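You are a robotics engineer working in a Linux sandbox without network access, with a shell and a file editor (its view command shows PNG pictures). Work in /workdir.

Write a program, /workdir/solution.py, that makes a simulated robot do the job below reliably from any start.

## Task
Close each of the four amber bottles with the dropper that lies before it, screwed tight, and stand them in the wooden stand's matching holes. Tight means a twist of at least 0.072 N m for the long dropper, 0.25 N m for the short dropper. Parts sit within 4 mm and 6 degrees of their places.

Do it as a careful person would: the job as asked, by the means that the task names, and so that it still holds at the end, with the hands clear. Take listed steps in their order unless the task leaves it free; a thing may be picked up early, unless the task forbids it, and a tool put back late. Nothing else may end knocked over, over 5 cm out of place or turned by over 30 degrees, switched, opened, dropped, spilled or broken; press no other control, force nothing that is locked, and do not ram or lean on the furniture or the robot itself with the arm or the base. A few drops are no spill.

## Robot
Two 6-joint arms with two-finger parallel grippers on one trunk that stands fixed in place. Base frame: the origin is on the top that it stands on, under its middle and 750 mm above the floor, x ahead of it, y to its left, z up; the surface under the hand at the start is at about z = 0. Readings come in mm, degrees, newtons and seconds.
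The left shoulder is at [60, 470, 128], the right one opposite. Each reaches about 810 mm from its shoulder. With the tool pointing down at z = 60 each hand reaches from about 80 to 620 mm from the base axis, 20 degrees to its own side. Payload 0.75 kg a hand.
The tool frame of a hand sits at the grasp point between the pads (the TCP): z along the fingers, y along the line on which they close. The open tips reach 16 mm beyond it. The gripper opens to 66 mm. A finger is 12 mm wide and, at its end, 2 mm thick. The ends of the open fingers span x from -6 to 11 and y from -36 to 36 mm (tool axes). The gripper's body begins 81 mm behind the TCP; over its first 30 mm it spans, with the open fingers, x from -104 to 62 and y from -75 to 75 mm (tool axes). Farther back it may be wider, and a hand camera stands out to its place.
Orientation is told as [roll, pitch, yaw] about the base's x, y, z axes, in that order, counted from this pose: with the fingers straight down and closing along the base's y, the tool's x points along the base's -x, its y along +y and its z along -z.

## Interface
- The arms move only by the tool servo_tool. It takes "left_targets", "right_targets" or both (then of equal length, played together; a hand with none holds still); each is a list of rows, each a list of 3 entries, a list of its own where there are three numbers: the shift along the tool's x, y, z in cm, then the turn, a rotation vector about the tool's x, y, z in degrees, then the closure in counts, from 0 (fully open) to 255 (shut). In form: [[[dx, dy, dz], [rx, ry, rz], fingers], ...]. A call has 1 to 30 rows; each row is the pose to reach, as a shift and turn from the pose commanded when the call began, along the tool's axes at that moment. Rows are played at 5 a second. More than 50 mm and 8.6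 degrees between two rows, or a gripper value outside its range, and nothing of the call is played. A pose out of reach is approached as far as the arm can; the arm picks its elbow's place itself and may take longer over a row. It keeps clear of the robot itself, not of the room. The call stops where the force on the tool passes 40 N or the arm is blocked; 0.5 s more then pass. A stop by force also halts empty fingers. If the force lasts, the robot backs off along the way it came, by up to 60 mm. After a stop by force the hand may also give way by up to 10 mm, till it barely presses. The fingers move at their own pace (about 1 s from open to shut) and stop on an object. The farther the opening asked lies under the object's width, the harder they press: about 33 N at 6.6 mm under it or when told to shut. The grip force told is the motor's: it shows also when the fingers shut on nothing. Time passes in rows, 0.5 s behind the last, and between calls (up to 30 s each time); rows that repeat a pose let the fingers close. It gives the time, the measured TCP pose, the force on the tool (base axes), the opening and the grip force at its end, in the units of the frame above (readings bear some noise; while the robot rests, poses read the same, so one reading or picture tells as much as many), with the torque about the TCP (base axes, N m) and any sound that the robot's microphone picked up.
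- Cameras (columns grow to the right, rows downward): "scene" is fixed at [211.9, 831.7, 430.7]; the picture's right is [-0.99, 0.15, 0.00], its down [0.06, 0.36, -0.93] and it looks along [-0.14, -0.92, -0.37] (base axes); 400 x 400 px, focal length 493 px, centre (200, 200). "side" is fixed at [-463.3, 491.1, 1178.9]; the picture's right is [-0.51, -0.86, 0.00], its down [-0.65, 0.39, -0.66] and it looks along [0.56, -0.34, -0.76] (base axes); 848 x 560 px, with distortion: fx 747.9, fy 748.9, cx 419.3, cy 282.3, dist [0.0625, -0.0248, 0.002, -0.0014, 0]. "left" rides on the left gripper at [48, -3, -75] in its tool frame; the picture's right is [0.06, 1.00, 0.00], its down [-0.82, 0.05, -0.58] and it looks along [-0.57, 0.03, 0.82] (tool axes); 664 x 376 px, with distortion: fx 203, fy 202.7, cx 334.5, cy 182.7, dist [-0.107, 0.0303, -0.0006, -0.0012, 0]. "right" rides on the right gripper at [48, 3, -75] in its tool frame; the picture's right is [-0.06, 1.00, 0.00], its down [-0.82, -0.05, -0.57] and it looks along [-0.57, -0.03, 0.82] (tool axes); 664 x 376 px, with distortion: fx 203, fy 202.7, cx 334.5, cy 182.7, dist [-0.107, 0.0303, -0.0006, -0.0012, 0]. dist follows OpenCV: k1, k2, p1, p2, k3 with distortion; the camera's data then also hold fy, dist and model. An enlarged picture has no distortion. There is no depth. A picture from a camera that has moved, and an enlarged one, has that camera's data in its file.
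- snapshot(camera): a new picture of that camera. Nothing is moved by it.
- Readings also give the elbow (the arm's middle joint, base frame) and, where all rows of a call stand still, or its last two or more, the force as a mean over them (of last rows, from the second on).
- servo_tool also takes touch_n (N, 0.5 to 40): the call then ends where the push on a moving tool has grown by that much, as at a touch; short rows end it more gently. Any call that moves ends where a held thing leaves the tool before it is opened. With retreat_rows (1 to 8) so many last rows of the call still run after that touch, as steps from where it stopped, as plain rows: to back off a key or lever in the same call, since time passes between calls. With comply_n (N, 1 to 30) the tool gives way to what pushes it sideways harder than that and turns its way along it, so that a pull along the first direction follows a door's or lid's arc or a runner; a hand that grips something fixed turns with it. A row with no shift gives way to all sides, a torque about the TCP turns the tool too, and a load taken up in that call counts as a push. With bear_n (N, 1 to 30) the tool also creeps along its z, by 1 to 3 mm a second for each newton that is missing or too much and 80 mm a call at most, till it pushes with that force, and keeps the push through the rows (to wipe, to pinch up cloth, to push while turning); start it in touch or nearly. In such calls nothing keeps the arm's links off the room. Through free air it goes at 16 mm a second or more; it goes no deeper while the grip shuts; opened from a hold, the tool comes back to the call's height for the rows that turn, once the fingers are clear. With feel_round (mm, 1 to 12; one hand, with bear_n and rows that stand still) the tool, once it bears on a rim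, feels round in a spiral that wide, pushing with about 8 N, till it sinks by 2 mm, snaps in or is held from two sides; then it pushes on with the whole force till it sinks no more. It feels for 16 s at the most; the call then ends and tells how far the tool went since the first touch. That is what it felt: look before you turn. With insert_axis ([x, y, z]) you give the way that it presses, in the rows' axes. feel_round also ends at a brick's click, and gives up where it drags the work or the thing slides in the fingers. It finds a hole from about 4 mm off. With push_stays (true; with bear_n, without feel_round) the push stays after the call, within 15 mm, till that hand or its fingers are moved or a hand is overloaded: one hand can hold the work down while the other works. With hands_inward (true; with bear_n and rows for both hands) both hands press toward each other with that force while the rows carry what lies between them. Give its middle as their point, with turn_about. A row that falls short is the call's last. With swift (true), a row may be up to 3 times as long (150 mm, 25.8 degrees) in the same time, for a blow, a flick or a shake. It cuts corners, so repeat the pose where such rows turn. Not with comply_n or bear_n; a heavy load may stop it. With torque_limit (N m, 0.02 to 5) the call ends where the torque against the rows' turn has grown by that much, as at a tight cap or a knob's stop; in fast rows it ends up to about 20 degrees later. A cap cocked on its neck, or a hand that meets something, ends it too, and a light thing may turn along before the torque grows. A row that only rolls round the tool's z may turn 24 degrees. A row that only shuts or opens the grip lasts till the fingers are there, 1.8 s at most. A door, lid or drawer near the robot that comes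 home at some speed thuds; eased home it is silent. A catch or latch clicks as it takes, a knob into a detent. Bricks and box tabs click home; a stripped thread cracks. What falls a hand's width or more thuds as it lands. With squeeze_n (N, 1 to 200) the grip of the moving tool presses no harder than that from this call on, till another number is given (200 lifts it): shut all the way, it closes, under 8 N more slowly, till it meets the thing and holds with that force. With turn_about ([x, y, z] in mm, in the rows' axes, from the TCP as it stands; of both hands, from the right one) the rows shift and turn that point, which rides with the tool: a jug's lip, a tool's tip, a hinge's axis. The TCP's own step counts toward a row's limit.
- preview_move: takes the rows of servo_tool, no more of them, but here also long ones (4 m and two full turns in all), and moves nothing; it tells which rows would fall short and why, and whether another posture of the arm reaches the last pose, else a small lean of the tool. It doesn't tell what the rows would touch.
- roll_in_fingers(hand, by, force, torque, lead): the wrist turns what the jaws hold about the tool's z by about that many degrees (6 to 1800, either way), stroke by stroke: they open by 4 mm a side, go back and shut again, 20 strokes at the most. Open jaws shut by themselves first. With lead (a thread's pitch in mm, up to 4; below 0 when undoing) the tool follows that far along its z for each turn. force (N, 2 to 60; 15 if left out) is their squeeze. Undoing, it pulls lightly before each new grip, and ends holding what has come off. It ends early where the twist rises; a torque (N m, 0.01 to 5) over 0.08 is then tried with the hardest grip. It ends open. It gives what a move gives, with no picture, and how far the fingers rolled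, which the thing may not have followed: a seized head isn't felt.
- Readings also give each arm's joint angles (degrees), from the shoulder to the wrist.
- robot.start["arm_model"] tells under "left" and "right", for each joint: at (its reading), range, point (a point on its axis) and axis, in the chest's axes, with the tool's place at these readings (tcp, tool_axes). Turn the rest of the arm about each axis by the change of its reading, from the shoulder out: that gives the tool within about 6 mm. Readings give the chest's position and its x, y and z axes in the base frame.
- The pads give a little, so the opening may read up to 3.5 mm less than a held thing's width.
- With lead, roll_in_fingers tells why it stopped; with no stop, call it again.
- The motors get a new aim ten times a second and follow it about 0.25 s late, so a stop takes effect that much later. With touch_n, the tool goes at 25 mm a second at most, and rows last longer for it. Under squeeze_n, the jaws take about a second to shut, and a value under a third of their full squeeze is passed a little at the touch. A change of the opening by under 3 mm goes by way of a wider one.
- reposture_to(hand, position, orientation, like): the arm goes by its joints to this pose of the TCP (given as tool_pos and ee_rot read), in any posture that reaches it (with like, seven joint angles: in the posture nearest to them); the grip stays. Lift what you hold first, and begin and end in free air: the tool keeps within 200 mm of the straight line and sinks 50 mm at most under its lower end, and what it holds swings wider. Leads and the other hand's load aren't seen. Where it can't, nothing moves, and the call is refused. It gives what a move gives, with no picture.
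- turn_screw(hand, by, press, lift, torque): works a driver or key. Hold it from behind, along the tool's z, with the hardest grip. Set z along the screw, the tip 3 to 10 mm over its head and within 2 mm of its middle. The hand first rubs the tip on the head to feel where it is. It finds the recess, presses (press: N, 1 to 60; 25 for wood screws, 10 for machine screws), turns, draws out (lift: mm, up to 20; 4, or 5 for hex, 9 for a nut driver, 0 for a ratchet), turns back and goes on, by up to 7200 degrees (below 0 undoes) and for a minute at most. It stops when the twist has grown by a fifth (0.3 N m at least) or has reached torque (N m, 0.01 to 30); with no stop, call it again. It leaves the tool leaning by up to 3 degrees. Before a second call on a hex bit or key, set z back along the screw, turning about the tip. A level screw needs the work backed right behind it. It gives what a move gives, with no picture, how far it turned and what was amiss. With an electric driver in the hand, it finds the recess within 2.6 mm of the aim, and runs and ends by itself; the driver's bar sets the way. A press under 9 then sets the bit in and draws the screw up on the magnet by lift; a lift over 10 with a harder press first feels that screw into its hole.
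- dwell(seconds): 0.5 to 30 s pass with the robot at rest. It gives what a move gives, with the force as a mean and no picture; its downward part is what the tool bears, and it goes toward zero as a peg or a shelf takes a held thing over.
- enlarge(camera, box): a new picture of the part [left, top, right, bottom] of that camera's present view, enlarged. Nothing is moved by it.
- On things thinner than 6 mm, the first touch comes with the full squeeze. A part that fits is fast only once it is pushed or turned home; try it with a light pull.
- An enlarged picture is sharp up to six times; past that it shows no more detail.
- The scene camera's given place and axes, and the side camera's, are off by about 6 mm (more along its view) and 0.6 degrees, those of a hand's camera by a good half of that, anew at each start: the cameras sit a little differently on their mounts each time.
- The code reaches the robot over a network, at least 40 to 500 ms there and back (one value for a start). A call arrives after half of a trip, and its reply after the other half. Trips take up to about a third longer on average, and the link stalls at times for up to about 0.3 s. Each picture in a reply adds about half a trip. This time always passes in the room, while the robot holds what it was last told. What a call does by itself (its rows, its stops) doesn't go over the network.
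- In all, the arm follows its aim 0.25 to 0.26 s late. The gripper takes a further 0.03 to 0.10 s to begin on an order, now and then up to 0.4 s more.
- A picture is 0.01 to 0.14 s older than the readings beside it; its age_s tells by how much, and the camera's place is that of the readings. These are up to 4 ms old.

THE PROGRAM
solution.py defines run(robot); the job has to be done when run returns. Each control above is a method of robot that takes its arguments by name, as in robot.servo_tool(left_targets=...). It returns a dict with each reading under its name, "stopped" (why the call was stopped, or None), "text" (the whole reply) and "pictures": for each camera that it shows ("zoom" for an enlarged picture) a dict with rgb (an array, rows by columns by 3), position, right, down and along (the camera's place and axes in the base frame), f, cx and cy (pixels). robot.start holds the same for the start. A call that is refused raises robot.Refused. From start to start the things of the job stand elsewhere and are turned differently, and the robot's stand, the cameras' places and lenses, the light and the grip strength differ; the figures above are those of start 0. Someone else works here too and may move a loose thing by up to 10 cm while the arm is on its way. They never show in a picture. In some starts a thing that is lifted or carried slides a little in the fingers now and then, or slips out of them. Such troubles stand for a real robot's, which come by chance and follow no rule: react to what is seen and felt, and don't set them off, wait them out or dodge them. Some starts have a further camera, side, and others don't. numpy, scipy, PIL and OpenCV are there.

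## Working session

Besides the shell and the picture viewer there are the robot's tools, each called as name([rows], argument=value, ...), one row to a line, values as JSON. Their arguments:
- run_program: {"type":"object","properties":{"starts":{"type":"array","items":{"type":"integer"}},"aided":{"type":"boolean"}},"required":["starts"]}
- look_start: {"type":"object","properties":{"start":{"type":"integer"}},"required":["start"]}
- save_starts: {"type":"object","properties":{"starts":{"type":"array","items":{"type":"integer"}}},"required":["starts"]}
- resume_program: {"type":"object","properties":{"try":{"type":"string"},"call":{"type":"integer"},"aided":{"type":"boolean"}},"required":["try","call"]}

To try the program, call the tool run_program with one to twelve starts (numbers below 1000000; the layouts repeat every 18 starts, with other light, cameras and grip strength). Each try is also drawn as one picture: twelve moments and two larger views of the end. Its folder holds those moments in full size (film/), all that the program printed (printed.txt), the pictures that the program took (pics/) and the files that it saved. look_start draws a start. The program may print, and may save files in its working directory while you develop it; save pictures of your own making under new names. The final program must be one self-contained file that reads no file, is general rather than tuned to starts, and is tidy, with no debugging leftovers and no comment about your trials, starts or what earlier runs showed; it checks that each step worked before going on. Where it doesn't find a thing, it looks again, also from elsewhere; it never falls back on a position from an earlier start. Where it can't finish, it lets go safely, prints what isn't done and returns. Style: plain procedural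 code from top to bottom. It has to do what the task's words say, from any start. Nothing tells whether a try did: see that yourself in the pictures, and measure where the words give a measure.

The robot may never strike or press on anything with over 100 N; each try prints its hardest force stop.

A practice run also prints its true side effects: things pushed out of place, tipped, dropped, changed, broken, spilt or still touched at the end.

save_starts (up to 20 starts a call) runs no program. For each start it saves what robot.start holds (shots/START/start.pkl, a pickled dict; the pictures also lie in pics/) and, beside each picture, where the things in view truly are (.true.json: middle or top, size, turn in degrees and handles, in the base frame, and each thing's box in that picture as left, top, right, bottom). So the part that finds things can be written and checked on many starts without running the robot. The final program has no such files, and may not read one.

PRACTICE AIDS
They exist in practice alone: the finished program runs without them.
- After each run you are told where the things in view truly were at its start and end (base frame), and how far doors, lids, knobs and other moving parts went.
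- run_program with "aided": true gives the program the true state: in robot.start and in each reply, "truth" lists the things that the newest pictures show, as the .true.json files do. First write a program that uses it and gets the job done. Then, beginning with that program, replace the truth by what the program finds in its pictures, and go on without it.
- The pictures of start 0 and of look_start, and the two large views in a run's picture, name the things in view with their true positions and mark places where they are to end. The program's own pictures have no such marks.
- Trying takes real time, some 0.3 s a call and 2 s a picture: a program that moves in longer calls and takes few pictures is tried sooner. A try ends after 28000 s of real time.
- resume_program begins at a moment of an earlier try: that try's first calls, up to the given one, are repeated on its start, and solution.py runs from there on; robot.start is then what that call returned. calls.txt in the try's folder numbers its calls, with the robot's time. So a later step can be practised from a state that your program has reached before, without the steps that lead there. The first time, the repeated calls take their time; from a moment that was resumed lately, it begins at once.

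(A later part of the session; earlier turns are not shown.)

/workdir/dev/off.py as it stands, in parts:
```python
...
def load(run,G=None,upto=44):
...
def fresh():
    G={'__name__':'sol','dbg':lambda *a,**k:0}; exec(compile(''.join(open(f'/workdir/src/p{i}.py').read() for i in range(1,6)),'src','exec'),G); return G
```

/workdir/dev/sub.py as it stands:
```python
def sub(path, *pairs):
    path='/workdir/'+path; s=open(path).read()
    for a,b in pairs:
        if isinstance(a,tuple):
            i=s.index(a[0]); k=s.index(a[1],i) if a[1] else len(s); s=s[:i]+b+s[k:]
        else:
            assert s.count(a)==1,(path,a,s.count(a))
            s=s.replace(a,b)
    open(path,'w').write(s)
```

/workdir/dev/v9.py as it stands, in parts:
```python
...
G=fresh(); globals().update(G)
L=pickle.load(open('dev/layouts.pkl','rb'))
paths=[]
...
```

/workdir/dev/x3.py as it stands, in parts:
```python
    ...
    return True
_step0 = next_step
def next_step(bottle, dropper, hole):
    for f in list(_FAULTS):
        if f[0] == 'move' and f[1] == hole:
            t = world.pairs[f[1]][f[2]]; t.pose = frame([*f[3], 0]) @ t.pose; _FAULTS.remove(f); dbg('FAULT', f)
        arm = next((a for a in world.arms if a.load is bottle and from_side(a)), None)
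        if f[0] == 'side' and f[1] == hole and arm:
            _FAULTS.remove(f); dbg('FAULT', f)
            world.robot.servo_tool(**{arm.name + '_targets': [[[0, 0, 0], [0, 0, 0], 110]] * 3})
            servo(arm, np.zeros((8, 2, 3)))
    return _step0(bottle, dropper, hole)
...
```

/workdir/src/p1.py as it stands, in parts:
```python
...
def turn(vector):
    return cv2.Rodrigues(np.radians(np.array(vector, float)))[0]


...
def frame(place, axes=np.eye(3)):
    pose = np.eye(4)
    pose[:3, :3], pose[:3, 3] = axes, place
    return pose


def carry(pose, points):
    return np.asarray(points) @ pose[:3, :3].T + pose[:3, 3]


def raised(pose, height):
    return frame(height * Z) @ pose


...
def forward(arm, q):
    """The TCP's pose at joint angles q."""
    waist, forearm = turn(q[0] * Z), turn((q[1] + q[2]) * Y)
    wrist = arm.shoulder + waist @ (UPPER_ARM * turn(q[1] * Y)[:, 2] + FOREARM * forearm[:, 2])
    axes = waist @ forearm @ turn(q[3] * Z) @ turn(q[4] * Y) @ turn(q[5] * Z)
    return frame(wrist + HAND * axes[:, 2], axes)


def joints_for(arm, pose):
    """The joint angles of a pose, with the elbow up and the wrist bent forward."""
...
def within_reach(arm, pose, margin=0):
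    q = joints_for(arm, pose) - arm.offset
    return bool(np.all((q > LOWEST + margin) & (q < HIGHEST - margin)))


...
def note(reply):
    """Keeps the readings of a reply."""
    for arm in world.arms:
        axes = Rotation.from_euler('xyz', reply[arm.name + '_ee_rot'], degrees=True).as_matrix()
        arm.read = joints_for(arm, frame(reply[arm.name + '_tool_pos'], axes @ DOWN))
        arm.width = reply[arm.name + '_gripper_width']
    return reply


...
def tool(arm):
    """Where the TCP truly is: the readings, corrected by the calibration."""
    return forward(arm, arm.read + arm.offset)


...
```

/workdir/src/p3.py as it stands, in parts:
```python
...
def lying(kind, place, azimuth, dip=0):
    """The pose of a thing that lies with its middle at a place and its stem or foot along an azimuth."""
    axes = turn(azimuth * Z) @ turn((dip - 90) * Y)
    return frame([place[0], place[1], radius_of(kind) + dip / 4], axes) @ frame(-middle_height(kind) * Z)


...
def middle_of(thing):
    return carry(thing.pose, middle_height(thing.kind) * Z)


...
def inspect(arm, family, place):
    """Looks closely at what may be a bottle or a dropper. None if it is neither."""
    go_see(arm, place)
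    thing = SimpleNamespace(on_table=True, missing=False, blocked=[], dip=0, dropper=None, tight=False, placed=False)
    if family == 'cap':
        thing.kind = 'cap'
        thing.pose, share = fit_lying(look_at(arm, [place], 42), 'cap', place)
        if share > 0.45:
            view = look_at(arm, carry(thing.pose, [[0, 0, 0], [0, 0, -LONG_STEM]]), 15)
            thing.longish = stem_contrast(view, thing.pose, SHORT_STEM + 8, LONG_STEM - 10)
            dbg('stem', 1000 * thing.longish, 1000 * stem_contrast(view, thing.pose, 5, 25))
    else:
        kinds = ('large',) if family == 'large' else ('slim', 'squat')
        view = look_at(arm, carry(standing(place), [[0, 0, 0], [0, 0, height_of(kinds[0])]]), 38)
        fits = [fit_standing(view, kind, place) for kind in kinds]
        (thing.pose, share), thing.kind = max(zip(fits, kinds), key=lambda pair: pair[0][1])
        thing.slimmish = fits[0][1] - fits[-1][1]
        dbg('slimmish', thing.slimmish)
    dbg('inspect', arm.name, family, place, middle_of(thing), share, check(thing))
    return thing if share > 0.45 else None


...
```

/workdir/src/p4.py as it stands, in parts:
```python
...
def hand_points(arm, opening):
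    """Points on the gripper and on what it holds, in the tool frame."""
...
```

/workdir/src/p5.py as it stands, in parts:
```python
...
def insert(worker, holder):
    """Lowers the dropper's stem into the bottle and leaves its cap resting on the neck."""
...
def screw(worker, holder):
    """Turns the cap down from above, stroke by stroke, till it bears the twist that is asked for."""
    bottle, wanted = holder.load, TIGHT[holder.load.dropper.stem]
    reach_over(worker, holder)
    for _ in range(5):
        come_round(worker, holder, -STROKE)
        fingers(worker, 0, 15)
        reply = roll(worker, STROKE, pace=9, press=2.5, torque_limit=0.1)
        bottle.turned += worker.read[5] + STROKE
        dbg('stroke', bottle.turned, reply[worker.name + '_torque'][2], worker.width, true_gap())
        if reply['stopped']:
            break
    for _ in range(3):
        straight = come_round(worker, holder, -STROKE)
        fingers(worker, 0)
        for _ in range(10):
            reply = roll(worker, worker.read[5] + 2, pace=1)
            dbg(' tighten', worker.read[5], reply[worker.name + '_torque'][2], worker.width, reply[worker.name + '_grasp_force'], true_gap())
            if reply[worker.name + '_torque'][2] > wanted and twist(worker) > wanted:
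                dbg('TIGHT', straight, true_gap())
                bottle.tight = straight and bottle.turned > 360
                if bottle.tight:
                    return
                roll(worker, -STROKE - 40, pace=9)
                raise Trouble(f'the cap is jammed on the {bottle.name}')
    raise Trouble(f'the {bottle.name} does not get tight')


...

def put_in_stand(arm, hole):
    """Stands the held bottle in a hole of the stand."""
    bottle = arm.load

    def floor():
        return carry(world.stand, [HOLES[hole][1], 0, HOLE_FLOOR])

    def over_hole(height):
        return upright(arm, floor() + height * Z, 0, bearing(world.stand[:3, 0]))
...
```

```bash
cd /workdir && python3 - <<'E'
import sys; sys.path.insert(0,'dev')
from sub import sub
sub('src/p3.py',("    thing = SimpleNamespace(on_table=True, missing=False, blocked=[], dip=0, dropper=None, tight=False, placed=False)\n",
"    thing = SimpleNamespace(on_table=True, missing=False, blocked=[], stem=0, dip=0,\n                            dropper=None, tight=False, placed=False)\n"))
E
cat > dev/mock.py <<'E'
# smoke test of solution logic on an ideal robot with stubbed vision: python3 dev/mock.py [layouts]
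import sys,random; sys.path.insert(0,'dev')
from off import *
from types import SimpleNamespace as S
L=pickle.load(open('dev/layouts.pkl','rb')); start0=pickle.load(open('runs/015_start69/log.pkl','rb'))[0][2]
def trial(k,drop):
    G=fresh(); g=S(**G); W=g.world; rnd=random.Random(k); notes=[]
    T=[t for t in L[k] if 'dropper' in t['name']]; st=next(t for t in L[k] if 'stand' in t['name'])['centre']
    class R:
        Refused=type('Refused',(Exception,),{}); start=start0; calls=0; width={'left':66,'right':66}; empty=None
        pose={n:g.frame(start0[n+'_tool_pos'],g.Rotation.from_euler('xyz',start0[n+'_ee_rot'],degrees=True).as_matrix()@g.DOWN) for n in ('left','right')}
        def reply(s,stopped=None):
            r=dict(stopped=stopped,text='')
            for n,p in s.pose.items(): r.update({n+'_tool_pos':p[:3,3],n+'_ee_rot':g.Rotation.from_matrix(p[:3,:3]@g.DOWN).as_euler('xyz',degrees=True),n+'_gripper_width':s.width[n],n+'_torque':[0,0,.5],n+'_grasp_force':0})
            return r
        def servo_tool(s,**kw):
            s.calls+=1
            for a in W.arms:
                rows=kw.get(a.name+'_targets')
                if not rows: continue
                assert len(rows)<=30,len(rows)
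                p0=g.forward(a,a.read+g.SLACK*a.side)
                for sh,ro,gr in rows:
                    p=p0@g.frame(np.array(sh)*10,g.turn(ro))
                    if not g.within_reach(a,p,-1): notes.append(f'reach {a.name} {sys._getframe(3).f_code.co_name}/{sys._getframe(4).f_code.co_name}')
                    if g.carry(p,g.hand_points(S(load=None),38))[:,2].min()<1: notes.append('table '+sys._getframe(4).f_code.co_name)
                s.pose[a.name]=g.forward(a,g.joints_for(a,p)-g.SLACK*a.side); s.width[a.name]=max(66*(1-gr/255),0 if s.empty is a else 20)
                if gr<255 and s.empty is a: s.empty=None
            return s.reply('torque' if 'torque_limit' in kw and next(a for a in W.arms if a.load).load.turned>200 else None)
        def dwell(s,**k): return s.reply()
        def preview_move(s,**k): return dict(text='')
    robot=R(); fam=lambda t:'cap' if 'bottle' not in t['name'] else 'large' if 'large' in t['name'] else 'small'
    def mid(t): return np.array(t['centre'])-(0 if fam(t)!='cap' else (t['size'][2]/2-24.6))*g.turn((t['yaw']+90)*g.Z)[:,0]
    near=lambda p:min(T,key=lambda t:g.norm((mid(t)-p)[:2])); lost={}
    def fit_lying(v,kind,place):
        if lost: return g.lying(kind,place,rnd.uniform(0,360)),rnd.choice([.9,.9,.9,.45])
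        return g.lying(kind,place,near(place)['yaw']+90),.9
    def touch_down(arm,pose,level,lowest=None):
        goal={'seat':-12,'put_in_stand':0}.get(sys._getframe(1).f_code.co_name,level()-18); G['glide'](arm,g.raised(g.tool(arm),goal-level())); return level()
    G.update(survey=lambda:[S(family=fam(t),place=mid(t),blobs=[1,1]) for t in T],fit_lying=fit_lying,touch_down=touch_down,
        look=lambda arm,box:S(arm=arm,pose=g.tool(arm)@arm.mount),fit_shape=lambda v,kind,guess,*a,**k:(guess,.9 if kind[0]!='s' or near(guess[:3,3])['name'].startswith(kind) else .7),
        stem_contrast=lambda v,p,a,b:'long' in near(g.carry(p,15*g.Z))['name'],fit_stem=lambda v,e,*a:(e,1),slide_of=lambda *a:0,fit_stand=lambda v,p:(p,500),
        place_stand=lambda v,a:g.frame([st[0],st[1],0],g.turn(90*g.Z)),blobs=lambda v:[S(**lost)],print=lambda s:notes.append(s))
    step=G['next_step']; todo=set(range(4)) if drop else set()
    def next_step(b,d,h):
        arm=next((a for a in W.arms if a.load),None)
        if h in todo and arm and rnd.random()<.3:
            arm=rnd.choice([a for a in W.arms if a.load]); todo.remove(h); t=arm.load; robot.empty=arm
            for _ in range(99):
                p=np.array([rnd.uniform(130,330),rnd.uniform(-100,400),20])
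                if all(g.norm((g.middle_of(o)-p)[:2])>70 for o in W.things if o.on_table): break
            lost.update(family='small' if t.kind[0]=='s' else t.kind,place=p); G['servo'](arm,np.zeros((2,2,3)))
        if d.missing and not b.missing: lost.update(family='cap',place=np.array([200,120,10.]))
        return step(b,d,h)
    G['next_step']=next_step; G['run'](robot)
    print(k,drop,robot.calls,sum(b.placed for b,d in W.pairs),[n for n in dict.fromkeys(notes) if 'lost' not in n])
for k in map(int,sys.argv[1:] or [0,17,9]):
    for drop in (0,1): trial(k,drop)
E
time python3 dev/mock.py 2>&1 | tail -20 | cut -c1-400
```

```text
Traceback (most recent call last):
  File "/workdir/dev/mock.py", line 58, in <module>
    for drop in (0,1): trial(k,drop)
                       ~~~~~^^^^^^^^
  File "/workdir/dev/mock.py", line 55, in trial
    G['next_step']=next_step; G['run'](robot)
                              ~~~~~~~~^^^^^^^
  File "src", line 1624, in run
  File "src", line 1596, in persist
  File "src", line 1609, in look_round
  File "src", line 853, in find_things
  File "src", line 832, in inspect
NameError: name 'check' is not defined
real	0m1.410s
user	0m1.335s
sys	0m0.204s
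```

```bash
cd /workdir && cat dev/off.py && cat dev/mock.py && cat dev/build.sh && wc -l src/*.py
```

```text
# off.py: offline access to calibrated views of a run.  G,views = load(run)
import sys,pickle,io,contextlib,os,numpy as np,cv2
np.set_printoptions(precision=1,suppress=True,linewidth=200)
def program():
    G={'__name__':'sol'}; exec(compile(open('/workdir/solution.py').read(),'solution.py','exec'),G); return G
def load(run,G=None,upto=44):
    G=G or program(); log=pickle.load(open(f'/workdir/runs/{run}/log.pkl','rb'))
    G['_D']['proxy']=p=G['_Proxy'](None,log,upto); G['_D']['file']=io.StringIO()
    cache=f'/workdir/runs/{run}/world.pkl'; W=G['world']
    if os.path.exists(cache): W.__dict__.update(pickle.load(open(cache,'rb'))); W.robot=p
    else:
        H={'__name__':'sol'}; exec(compile(open(f'/workdir/dev/sol_{run[:3]}.py').read(),'old','exec'),H)
        H['_D']['proxy']=q=H['_Proxy'](None,log,60); H['_D']['file']=io.StringIO(); H['get_ready'](q); H['withdraw'](); H['survey']()
        W.__dict__.update(H['world'].__dict__); W.robot=p
        for a in W.arms: a.views=None
        pickle.dump({k:v for k,v in W.__dict__.items() if k!='robot'},open(cache,'wb'))
    G['_D']['file']=None; G['_D']['fits']=[]
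    return G,log
def at(G,log,n):
    "state after call n; returns the view if it is a picture"
    G['_D']['proxy'].log=log[:n+1]
    G['note'](next(e[2] for e in log[n::-1] if 'left_ee_rot' in e[2]))
    return G['view_of'](n) if log[n][0]=='enlarge' else None
def draw(v,*sets):
    im=np.ascontiguousarray((255*(v.rgb[...,::-1]/255.)**.6).astype('uint8'))
    for uv,c in zip(sets,[(0,255,0),(255,0,255),(0,255,255),(255,255,0)]):
        for u in np.atleast_2d(uv): cv2.circle(im,tuple(np.clip(u+.5,-1e4,1e4).astype(int).tolist()),1,c,-1)
    return im
def outline(G,v,kind,pose):
    P=G['contour'](kind,(np.linalg.inv(pose)@v.pose)[:3,3])[0]; return G['pixels'](v,G['carry'](pose,P))[::3]
def cases(pattern,*fns):
    import glob
    for f in sorted(glob.glob(f'/workdir/runs/{pattern}/cases.pkl')):
        for c in pickle.load(open(f,'rb')):
            if c.fn in fns:
                c.rgb=cv2.imdecode(c.png,1); rgb=cv2.GaussianBlur(c.rgb.astype(np.float32),(0,0),.7); t=rgb.sum(2)+30
                c.bright=rgb.mean(2); c.amber=(rgb[...,0]-rgb[...,2])/t; c.red=(rgb[...,0]-rgb[...,1])/t; c.lab=f'{c.run[:3]}/{c.run[9:]} {c.n}'
                yield c
def fresh():
    G={'__name__':'sol','dbg':lambda *a,**k:0}; exec(compile(''.join(open(f'/workdir/src/p{i}.py').read() for i in range(1,6)),'src','exec'),G); return G
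# smoke test of solution logic on an ideal robot with stubbed vision: python3 dev/mock.py [layouts]
import sys,random; sys.path.insert(0,'dev')
from off import *
from types import SimpleNamespace as S
L=pickle.load(open('dev/layouts.pkl','rb')); start0=pickle.load(open('runs/015_start69/log.pkl','rb'))[0][2]
def trial(k,drop):
    G=fresh(); g=S(**G); W=g.world; rnd=random.Random(k); notes=[]
    T=[t for t in L[k] if 'dropper' in t['name']]; st=next(t for t in L[k] if 'stand' in t['name'])['centre']
    class R:
        Refused=type('Refused',(Exception,),{}); start=start0; calls=0; width={'left':66,'right':66}; empty=None
        pose={n:g.frame(start0[n+'_tool_pos'],g.Rotation.from_euler('xyz',start0[n+'_ee_rot'],degrees=True).as_matrix()@g.DOWN) for n in ('left','right')}
        def reply(s,stopped=None):
            r=dict(stopped=stopped,text='')
            for n,p in s.pose.items(): r.update({n+'_tool_pos':p[:3,3],n+'_ee_rot':g.Rotation.from_matrix(p[:3,:3]@g.DOWN).as_euler('xyz',degrees=True),n+'_gripper_width':s.width[n],n+'_torque':[0,0,.5],n+'_grasp_force':0})
            return r
        def servo_tool(s,**kw):
            s.calls+=1
            for a in W.arms:
                rows=kw.get(a.name+'_targets')
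                if not rows: continue
                assert len(rows)<=30,len(rows)
                p0=g.forward(a,a.read+g.SLACK*a.side)
                for sh,ro,gr in rows:
                    p=p0@g.frame(np.array(sh)*10,g.turn(ro))
                    if not g.within_reach(a,p,-1): notes.append(f'reach {a.name} {sys._getframe(3).f_code.co_name}/{sys._getframe(4).f_code.co_name}')
                    if g.carry(p,g.hand_points(S(load=None),38))[:,2].min()<1: notes.append('table '+sys._getframe(4).f_code.co_name)
                s.pose[a.name]=g.forward(a,g.joints_for(a,p)-g.SLACK*a.side); s.width[a.name]=max(66*(1-gr/255),0 if s.empty is a else 20)
                if gr<255 and s.empty is a: s.empty=None
            return s.reply('torque' if 'torque_limit' in kw and next(a for a in W.arms if a.load).load.turned>200 else None)
        def dwell(s,**k): return s.reply()
        def preview_move(s,**k): return dict(text='')
    robot=R(); fam=lambda t:'cap' if 'bottle' not in t['name'] else 'large' if 'large' in t['name'] else 'small'
    def mid(t): return np.array(t['centre'])-(0 if fam(t)!='cap' else (t['size'][2]/2-24.6))*g.turn((t['yaw']+90)*g.Z)[:,0]
    near=lambda p:min(T,key=lambda t:g.norm((mid(t)-p)[:2])); lost={}
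    def fit_lying(v,kind,place):
        if lost: return g.lying(kind,place,rnd.uniform(0,360)),rnd.choice([.9,.9,.9,.45])
        return g.lying(kind,place,near(place)['yaw']+90),.9
    def touch_down(arm,pose,level,lowest=None):
        goal={'seat':-12,'put_in_stand':0}.get(sys._getframe(1).f_code.co_name,level()-18); G['glide'](arm,g.raised(g.tool(arm),goal-level())); return level()
    G.update(survey=lambda:[S(family=fam(t),place=mid(t),blobs=[1,1]) for t in T],fit_lying=fit_lying,touch_down=touch_down,
        look=lambda arm,box:S(arm=arm,pose=g.tool(arm)@arm.mount),fit_shape=lambda v,kind,guess,*a,**k:(guess,.9 if kind[0]!='s' or near(guess[:3,3])['name'].startswith(kind) else .7),
        stem_contrast=lambda v,p,a,b:'long' in near(g.carry(p,15*g.Z))['name'],fit_stem=lambda v,e,*a:(e,1),slide_of=lambda *a:0,fit_stand=lambda v,p:(p,500),
        place_stand=lambda v,a:g.frame([st[0],st[1],0],g.turn(90*g.Z)),blobs=lambda v:[S(**lost)],print=lambda s:notes.append(s))
    step=G['next_step']; todo=set(range(4)) if drop else set()
    def next_step(b,d,h):
        arm=next((a for a in W.arms if a.load),None)
        if h in todo and arm and rnd.random()<.3:
            arm=rnd.choice([a for a in W.arms if a.load]); todo.remove(h); t=arm.load; robot.empty=arm
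            for _ in range(99):
                p=np.array([rnd.uniform(130,330),rnd.uniform(-100,400),20])
                if all(g.norm((g.middle_of(o)-p)[:2])>70 for o in W.things if o.on_table): break
            lost.update(family='small' if t.kind[0]=='s' else t.kind,place=p); G['servo'](arm,np.zeros((2,2,3)))
        if d.missing and not b.missing: lost.update(family='cap',place=np.array([200,120,10.]))
        return step(b,d,h)
    G['next_step']=next_step; G['run'](robot)
    print(k,drop,robot.calls,sum(b.placed for b,d in W.pairs),[n for n in dict.fromkeys(notes) if 'lost' not in n])
for k in map(int,sys.argv[1:] or [0,17,9]):
    for drop in (0,1): trial(k,drop)
#!/bin/bash
# build.sh [extra.py] ; RESUME="('run',n)" for resume ; FINAL=1 for the clean program
cd /workdir
if [ -n "$FINAL" ]; then cat src/p[0-9].py | grep -v '^ *dbg(' > solution.py; else
{ cat src/p[0-9].py $1; echo "_RESUME = ${RESUME:-None}"; cat dev/wrap.py; } > solution.py; fi
python3 -m py_compile solution.py
  236 src/p1.py
  433 src/p2.py
  254 src/p3.py
  268 src/p4.py
  444 src/p5.py
 1635 total
```

```bash
cd /workdir && cat src/p1.py src/p3.py
```

```text
"""Closes four dropper bottles and stands them in their wooden stand.

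Two hands cannot both reach a small bottle on the table, so each one is closed in the air: the
worker hand gives it to the holder hand, fetches the dropper, sets it in and screws it tight.
Poses are 4x4 matrices in the base frame; lengths are in mm and angles in degrees.
"""
from types import SimpleNamespace

import cv2
import numpy as np
from numpy.linalg import inv, norm
from scipy.ndimage import gaussian_filter1d, map_coordinates
from scipy.optimize import least_squares
from scipy.spatial.transform import Rotation

X, Y, Z = np.eye(3)
DOWN = np.diag([-1.0, 1.0, -1.0])

# The arm. Joints: waist, shoulder, elbow, forearm roll, wrist, hand roll.
UPPER_ARM, FOREARM, HAND = 305.9, 300.0, 199.7
LOWEST = np.array([-170, -85, 12, -168, 20, -170])
HIGHEST = np.array([170, 76, 150, 168, 122, 170])
SLACK = np.array([0.1, 0.5, 0.35, 0.11, 0.11, 0.14])  # how far friction keeps a joint behind its aim
OPEN, TIPS = 66.0, 16.0

world = SimpleNamespace()


class Trouble(Exception):
    """A step did not work."""


# ---------------------------------------------------------------- geometry

def unit(vectors):
    return vectors / (norm(vectors, axis=-1, keepdims=True) + 1e-12)


def turn(vector):
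    return cv2.Rodrigues(np.radians(np.array(vector, float)))[0]


def turn_of(axes):
    return Rotation.from_matrix(axes).as_rotvec(degrees=True)


def frame(place, axes=np.eye(3)):
    pose = np.eye(4)
    pose[:3, :3], pose[:3, 3] = axes, place
    return pose


def carry(pose, points):
    return np.asarray(points) @ pose[:3, :3].T + pose[:3, 3]


def raised(pose, height):
    return frame(height * Z) @ pose


def bearing(vector):
    return np.degrees(np.arctan2(vector[1], vector[0]))


def angle_between(a, b):
    return np.degrees(np.arctan2(norm(np.cross(a, b)), a @ b))


def pointing(azimuth, pitch=90, roll=0):
    """Tool axes that point along an azimuth, `pitch` below the horizontal."""
    return turn(azimuth * Z) @ turn((90 + pitch) * Y) @ turn(roll * Z)


def forward(arm, q):
    """The TCP's pose at joint angles q."""
    waist, forearm = turn(q[0] * Z), turn((q[1] + q[2]) * Y)
    wrist = arm.shoulder + waist @ (UPPER_ARM * turn(q[1] * Y)[:, 2] + FOREARM * forearm[:, 2])
    axes = waist @ forearm @ turn(q[3] * Z) @ turn(q[4] * Y) @ turn(q[5] * Z)
    return frame(wrist + HAND * axes[:, 2], axes)


def joints_for(arm, pose):
    """The joint angles of a pose, with the elbow up and the wrist bent forward."""
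    wrist = pose[:3, 3] - HAND * pose[:3, 2] - arm.shoulder
    cosine = (wrist @ wrist - UPPER_ARM ** 2 - FOREARM ** 2) / (2 * UPPER_ARM * FOREARM)
    elbow = np.arccos(np.clip(cosine, -1, 1))
    shoulder = (np.arctan2(norm(wrist[:2]), wrist[2])
                - np.arctan2(FOREARM * np.sin(elbow), UPPER_ARM + FOREARM * np.cos(elbow)))
    rest = (turn(bearing(wrist) * Z) @ turn(np.degrees(shoulder + elbow) * Y)).T @ pose[:3, :3]
    return np.array([bearing(wrist), np.degrees(shoulder), np.degrees(elbow), bearing(rest[:, 2]),
                     angle_between(rest[:, 2], Z), bearing([-rest[2, 0], rest[2, 1]])])


def within_reach(arm, pose, margin=0):
    q = joints_for(arm, pose) - arm.offset
    return bool(np.all((q > LOWEST + margin) & (q < HIGHEST - margin)))


# ---------------------------------------------------------------- moving

def note(reply):
    """Keeps the readings of a reply."""
    for arm in world.arms:
        axes = Rotation.from_euler('xyz', reply[arm.name + '_ee_rot'], degrees=True).as_matrix()
        arm.read = joints_for(arm, frame(reply[arm.name + '_tool_pos'], axes @ DOWN))
        arm.width = reply[arm.name + '_gripper_width']
    return reply


def as_rows(arm, steps):
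    """The robot's form of a list of (shift, turn) steps."""
    return {arm.name + '_targets': [[(np.array(shift) / 10).tolist(), np.array(swivel, float).tolist(), arm.grip]
                                    for shift, swivel in steps]}


def servo(arm, steps, **options):
    """Plays steps of (shift, turn) from the pose commanded last. Checks that nothing held was lost."""
    reply = note(world.robot.servo_tool(**as_rows(arm, steps), **options))
    if reply['stopped']:
        arm.side = np.zeros(6)
    for hand in world.arms:
        if hand.load and hand.width < 5:
            lost, hand.load = hand.load, None
            lost.pose, lost.missing = tool(hand) @ hand.hold, other(hand).load is not lost
            if lost.missing and lost.dropper and not lost.tight:
                lost.dropper.missing, lost.dropper = True, None
            raise Trouble(f'the {hand.name} hand lost the {lost.name}')
    return reply


def other(arm):
    return world.arms[arm is world.arms[0]]


def tool(arm):
    """Where the TCP truly is: the readings, corrected by the calibration."""
    return forward(arm, arm.read + arm.offset)


def steps_between(a, b, stride):
    shift, swivel = norm(b[:3, 3] - a[:3, 3]), norm(turn_of(a[:3, :3].T @ b[:3, :3]))
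    return int(max(shift / stride, swivel / 7.5)) + 1


def play(arm, path):
    """Leads the arm through a list of joint angles, aiming each joint ahead by its slack."""
    while path:
        q, side = arm.read, arm.side
        aim = q + SLACK * side
        back, rows = inv(forward(arm, aim)), []
        while path and len(rows) < 22:
            goal, path = path[0] - arm.offset, path[1:]
            side = np.clip(side + (goal - q) / 0.04, -1, 1)
            q, last, aim = goal, aim, goal + SLACK * side
            count = steps_between(forward(arm, last), forward(arm, aim), 45)
            for between in np.linspace(last, aim, count + 1)[1:]:
                step = back @ forward(arm, between)
                rows.append((step[:3, 3], turn_of(step[:3, :3])))
        arm.side = side
        if servo(arm, rows + rows[-1:] * (0 if path else 2))['stopped']:
            raise Trouble(f'the {arm.name} arm was stopped')


def glide(arm, pose, stride=30):
    """Moves the TCP along a straight line, `stride` mm a row. Tells how far short of the pose it ends."""
    start = tool(arm)
    shift, swivel = pose[:3, 3] - start[:3, 3], turn_of(pose[:3, :3] @ start[:3, :3].T)
    parts = np.linspace(0, 1, steps_between(start, pose, stride) + 1)[1:]
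    poses = [frame(start[:3, 3] + part * shift, turn(part * swivel) @ start[:3, :3]) for part in parts]
    play(arm, [joints_for(arm, between) for between in poses])
    return norm(tool(arm)[:3, 3] - pose[:3, 3])


def joint_path(arm, start, end):
    count = 1
    while True:
        path = list(np.linspace(start, end, count + 1))
        poses = [forward(arm, q) for q in path]
        if all(steps_between(a, b, 36) == 1 for a, b in zip(poses, poses[1:])):
            return path[1:]
        count += 1 + count // 8


def swing(arm, *poses):
    """Moves through free air joint by joint, by way of the given poses."""
    stops = [arm.read + arm.offset] + [joints_for(arm, pose) for pose in poses]
    play(arm, [q for a, b in zip(stops, stops[1:]) for q in joint_path(arm, a, b)])
    if norm(tool(arm)[:3, 3] - poses[-1][:3, 3]) > 20:
        raise Trouble(f'the {arm.name} arm was held up on its way')


def allowed(arm, *poses):
    """Whether the robot would let the hand pass through the poses, or hold it off its own body."""
    stops = [arm.read] + [joints_for(arm, pose) - arm.offset for pose in poses]
    steps = [inv(forward(arm, arm.read)) @ forward(arm, q)
             for a, b in zip(stops, stops[1:]) for q in np.linspace(a, b, 6)[1:]]
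    reply = world.robot.preview_move(**as_rows(arm, [(step[:3, 3], turn_of(step[:3, :3])) for step in steps]))
    dbg('preview', reply['text'][:200], when='fall short' in reply['text'])
    return 'fall short' not in reply['text']


def settle(arm, pose, tolerance=1.0):
    """Works off what friction has left of a move in free air."""
    for _ in range(3):
        error = inv(tool(arm)) @ pose
        if norm(error[:3, 3]) < tolerance and norm(turn_of(error[:3, :3])) < 0.6 * tolerance:
            return
        glide(arm, pose)


def touch_down(arm, pose, level, lowest=-np.inf):
    """Lowers the hand from a pose in short steps till its load bears on something, then eases off.

    `level` tells how high the load is, and `lowest` where that is low enough. Gives the last level.
    """
    levels = [level()]
    while len(levels) < 3 or (levels[-2] - levels[-1] > 2.5 and levels[-1] > lowest and len(levels) < 11):
        if len(levels) > 2:
            pose = tool(arm)
        glide(arm, raised(pose, tool(arm)[2, 3] - pose[2, 3] - 6), stride=4)
        levels.append(level())
    dbg(' touch', np.array(levels))
    glide(arm, raised(tool(arm), max(10 - levels[-3] + levels[-1], 0)), stride=4)
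    return levels[-1]


def roll(arm, angle, pace=23, press=0, **options):
    """Rolls the hand to an angle of its last joint, `pace` degrees a row, pressed `press` mm ahead."""
    parts = np.linspace(0, angle - arm.read[5], int(abs(angle - arm.read[5]) / pace) + 2)
    return servo(arm, [(press * Z, part * Z) for part in parts], **options)


def fingers(arm, opening, squeeze=200):
    """Sets the fingers' opening; 0 shuts them on what is between them."""
    arm.grip = max(int(round(255 * (1 - opening / OPEN))), 0)
    servo(arm, np.zeros((2, 2, 3)), squeeze_n=squeeze)


# ---------------------------------------------------------------- finding the things

# Poses of the left hand (x, y, z, azimuth, pitch, roll); the right hand's are their mirror images.
PARK = (250, 400, 260, -20, 90, 0)
WAIT = (255, 310, 220, -92, 0, 0)
VIEWPOINTS = [(190, 380, 290, 20, 90, 0), (190, 150, 230, -120, 30, 180), (260, 280, 280, 70, 90, 0),
              (190, 50, 280, 0, 75, 0), (170, 160, 230, -20, 60, 0), (290, 30, 250, -175, 90, 0),
              (160, 260, 250, 20, 90, 180), (250, 220, 220, -120, 45, 0)]


def own_pose(arm, x, y, z, azimuth, pitch, roll):
    return frame([x, y * arm.sign, z], pointing(azimuth * arm.sign, pitch, roll * arm.sign))


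def park(arm):
    travel(arm, own_pose(arm, *PARK))


def stand_by(arm):
    """Takes an arm out of the other's way."""
    if not arm.load:
        park(arm)
    elif from_side(arm) and tool(arm)[2, 2] > -0.5:
        glide(arm, own_pose(arm, *WAIT))
    elif from_side(arm):
        travel(arm, own_pose(arm, *WAIT))


def get_ready(robot):
    start = robot.start
    world.robot, world.things, world.stand, world.far_edge = robot, [], None, 370
    world.arms = [SimpleNamespace(name=name, sign=sign, offset=np.zeros(6), fitted=np.zeros(12),
                                  side=np.zeros(6), grip=0, load=None) for name, sign in (('left', 1), ('right', -1))]
    for arm in world.arms:
        arm.shoulder = np.add(start['chest position'], start['arm_model'][arm.name]['point'][1])
    note(start)
    for arm in world.arms:
        picture = start['pictures'][arm.name]
        arm.mount = arm.rough_mount = arm.told_mount = inv(tool(arm)) @ camera_frame(picture)
        arm.lens = np.array([[picture['f'], 0, picture['cx']],
                             [0, picture.get('fy', picture['f']), picture['cy']], [0, 0, 1]])
        arm.distortion = np.array(picture.get('dist', np.zeros(5)), float)
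        arm.size = np.array(picture['rgb'].shape[1::-1])


def learn_table(arm, views):
    """Notes how the bare table looks to this camera."""
    def usual(name):
        values = []
        for view in views:
            rows, columns = np.mgrid[:view.bright.shape[0] // 2:8, :view.bright.shape[1]:8].reshape(2, -1)
            places = np.array([on_level(view, spot, 0) for spot in np.c_[columns, rows]])
            bare = (np.abs(places[:, 0] - 240) < 130) & (np.abs(places[:, 1] - 120) < 300)
            values.append(getattr(view, name)[rows[bare], columns[bare]])
        return np.median(np.concatenate(values))

    arm.table_bright, arm.table_amber, arm.table_red = usual('bright'), usual('amber'), usual('red')


def survey():
    """Looks over the table from many sides; calibrates both arms on the bottles and caps seen."""
    marks = []
    for arm in world.arms:
        views, tips = [], []
        for i, viewpoint in enumerate(VIEWPOINTS):
            swing(arm, own_pose(arm, *viewpoint))
            views.append(look(arm, WIDE))
            if i in (2, 5, 6):
                tips.append(look(arm, FINGERTIPS))
        swing(arm, own_pose(arm, *PARK))
        locate_camera(arm, tips)
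        learn_table(arm, views)
        arm.views = views
    waiting = [view for arm in world.arms for view in arm.views]
    for view in waiting:
        view.count = len(blobs(view))
    for view in sorted(waiting, key=lambda view: (-view.arm.sign, -view.count)):
        view.pose = forward(view.arm, view.read + view.arm.offset) @ view.arm.mount
        match(blobs(view), marks)
        if any(len(mark.blobs) > 1 for mark in marks):
            adjust([mark for mark in marks if len(mark.blobs) > 1])
    return marks


def standing(place):
    return frame([place[0], place[1], 0])


def lying(kind, place, azimuth, dip=0):
    """The pose of a thing that lies with its middle at a place and its stem or foot along an azimuth."""
    axes = turn(azimuth * Z) @ turn((dip - 90) * Y)
    return frame([place[0], place[1], radius_of(kind) + dip / 4], axes) @ frame(-middle_height(kind) * Z)


def lies(thing):
    return abs(thing.pose[2, 2]) < 0.5


def middle_height(kind):
    return 15 if kind == 'cap' else height_of(kind) / 2


def middle_of(thing):
    return carry(thing.pose, middle_height(thing.kind) * Z)


def top_of(bottle):
    """How tall a bottle is, with its dropper if that is on it."""
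    return height_of(bottle.kind) + (height_of('cap') - RESTING if bottle.dropper else 0)


def cap_on(bottle, pose):
    """The pose of the cap on a bottle that has the given pose."""
    return pose @ frame((height_of(bottle.kind) - (SCREWED if bottle.tight else RESTING)) * Z)


def nearer_arm(place):
    return min(world.arms, key=lambda arm: norm(place - arm.shoulder))


def go_see(arm, place):
    """Takes a hand to where its camera has a place on the table in clear view."""
    for pitch in (70, 80, 90, 100, 110, 60, 50, 40):
        axes = pointing(bearing(place - arm.shoulder), pitch)
        pose = frame(place - axes[:, 2] * (210 - place[2]) / -axes[2, 2], axes)
        if within_reach(arm, pose, 5) and norm((carry(pose, -HAND * Z) - arm.shoulder)[:2]) > 170:
            break
    travel(arm, forward(arm, drawn_back(arm, pose)))


def fit_lying(view, kind, place):
    """The pose of a thing that lies near a place, whichever way it points, and how well it fits."""
    azimuth = max(range(0, 360, 15), key=lambda way: slide_onto(view, kind, lying(kind, place, way), 20)[1])
    return max((fit_shape(view, kind, lying(kind, place, way), [2, 10, 10, 10, 2], span=20)
                for way in (azimuth, azimuth + 180)), key=lambda fit: fit[1])


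def fit_standing(view, kind, place):
    return fit_shape(view, kind, standing(place), [10, 10, 1.5, 0.3, 0.3], span=25)


def inspect(arm, family, place):
    """Looks closely at what may be a bottle or a dropper. None if it is neither."""
    go_see(arm, place)
    thing = SimpleNamespace(on_table=True, missing=False, blocked=[], stem=0, dip=0,
                            dropper=None, tight=False, placed=False)
    if family == 'cap':
        thing.kind = 'cap'
        thing.pose, share = fit_lying(look_at(arm, [place], 42), 'cap', place)
        if share > 0.45:
            view = look_at(arm, carry(thing.pose, [[0, 0, 0], [0, 0, -LONG_STEM]]), 15)
            thing.longish = stem_contrast(view, thing.pose, SHORT_STEM + 8, LONG_STEM - 10)
            dbg('stem', 1000 * thing.longish, 1000 * stem_contrast(view, thing.pose, 5, 25))
    else:
        kinds = ('large',) if family == 'large' else ('slim', 'squat')
        view = look_at(arm, carry(standing(place), [[0, 0, 0], [0, 0, height_of(kinds[0])]]), 38)
        fits = [fit_standing(view, kind, place) for kind in kinds]
        (thing.pose, share), thing.kind = max(zip(fits, kinds), key=lambda pair: pair[0][1])
        thing.slimmish = fits[0][1] - fits[-1][1]
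        dbg('slimmish', thing.slimmish)
    dbg('inspect', arm.name, family, place, middle_of(thing), share, check(thing))
    return thing if share > 0.45 else None


def find_things():
    """Finds the bottles and droppers and pairs them in the order in which they stand in their row."""
    found = {'large': [], 'small': [], 'cap': []}
    wanted = {'large': 1, 'small': 3, 'cap': 4}
    for _ in range(3):
        marks = survey()
        while True:
            due = [mark for family in wanted for mark in sorted(
                (mark for mark in marks if mark.family == family and all(
                    norm((mark.place - middle_of(thing))[:2]) > 30 for thing in found[family])),
                key=lambda mark: -len(mark.blobs))[:wanted[family] - len(found[family])]]
            if not due:
                break
            mark = max(due, key=lambda mark: mark.place[1])
            marks = [rest for rest in marks if rest is not mark]
            arm = nearer_arm(mark.place)
            park(other(arm))
            thing = inspect(arm, mark.family, mark.place)
            if thing and all(norm(middle_of(thing) - middle_of(known)) > 15 for known in found[mark.family]):
                found[mark.family].append(thing)
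                world.things.append(thing)
        for arm in world.arms:
            park(arm)
        if all(len(found[family]) == wanted[family] for family in wanted):
            break
    else:
        raise Trouble('not all bottles and droppers were found')
    slim = max(found['small'], key=lambda thing: thing.slimmish)
    long = max(found['cap'], key=lambda thing: thing.longish)
    for thing in found['small']:
        thing.kind = 'slim' if thing is slim else 'squat'
    for thing in found['cap']:
        thing.stem, thing.dip = (LONG_STEM, 5) if thing is long else (SHORT_STEM, 0)
    for thing in world.things:
        thing.name = f'{thing.kind} bottle' if thing.kind != 'cap' else 'long dropper' if thing is long else 'short dropper'
    bottles = found['large'] + sorted(found['small'], key=lambda thing: (thing is not slim, -thing.pose[1, 3]))
    droppers = sorted(found['cap'], key=lambda thing: (thing is not long, -thing.pose[1, 3]))
    return list(zip(bottles, droppers))


def find_again(thing):
    """Searches the table for a thing that is no longer where it was, beginning where it was last."""
    family = 'small' if thing.kind in ('slim', 'squat') else thing.kind
    free = [arm for arm in world.arms if not arm.load]
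    known = [middle_of(rest) for rest in world.things if rest is not thing and rest.on_table
             and (rest.kind == 'cap') == (thing.kind == 'cap')]
    last = np.r_[np.clip(middle_of(thing)[:2], [100, -200], [380, 480]), 10]
    places = sorted((np.array([x, y, 10]) for x in (140, 320) for y in (-150, 50, 230, 410)),
                    key=lambda place: norm(place - last))
    for place in [last] + places:
        arm = min(free, key=lambda arm: norm(place - arm.shoulder))
        stand_by(other(arm))
        go_see(arm, place)
        for blob in sorted(blobs(look(arm, WIDE)), key=lambda blob: norm(blob.place - last)):
            if blob.family == family and all(norm((blob.place - rest)[:2]) > 25 for rest in known):
                go_see(arm, blob.place)
                view = look_at(arm, [blob.place], 27 + middle_height(thing.kind))
                pose, share = fit_lying(view, thing.kind, blob.place)
                if family != 'cap' and share < 0.55:
                    pose, share = fit_standing(view, thing.kind, blob.place)
                dbg('again', arm.name, thing.kind, blob.place, pose[:3, 2], share, check(thing, pose))
                if share > 0.4 and all(norm(carry(pose, middle_height(thing.kind) * Z) - rest) > 15 for rest in known):
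                    thing.pose, thing.on_table, thing.missing = pose, True, False
                    return
    raise Trouble(f'the {thing.name} is nowhere to be seen')


def move_stand(pose):
    """Notes the stand's pose; the bottles in it go along."""
    for thing in world.things:
        if thing.placed:
            thing.pose = pose @ inv(world.stand) @ thing.pose
    world.stand = pose


def find_stand(arm):
    """Finds the wooden stand on the arm's own side of the table."""
    for x, y, z in ((330, 300, 280), (280, 180, 280), (330, 420, 280), (220, 300, 280)):
        travel(arm, own_pose(arm, x, y, z, 0, 90, 0))
        view = look(arm, WIDE)
        pose = place_stand(view, tool(arm)[:3, 3])
        if pose is not None:
            pose, length = fit_stand(look_at(arm, carry(pose, [-STAND, STAND]), 15), pose)
            dbg('stand', pose[:3, 3], bearing(pose[:3, 0]), length)
            if length > 300:
                move_stand(pose)
                return
    raise Trouble('the stand was not found')
```

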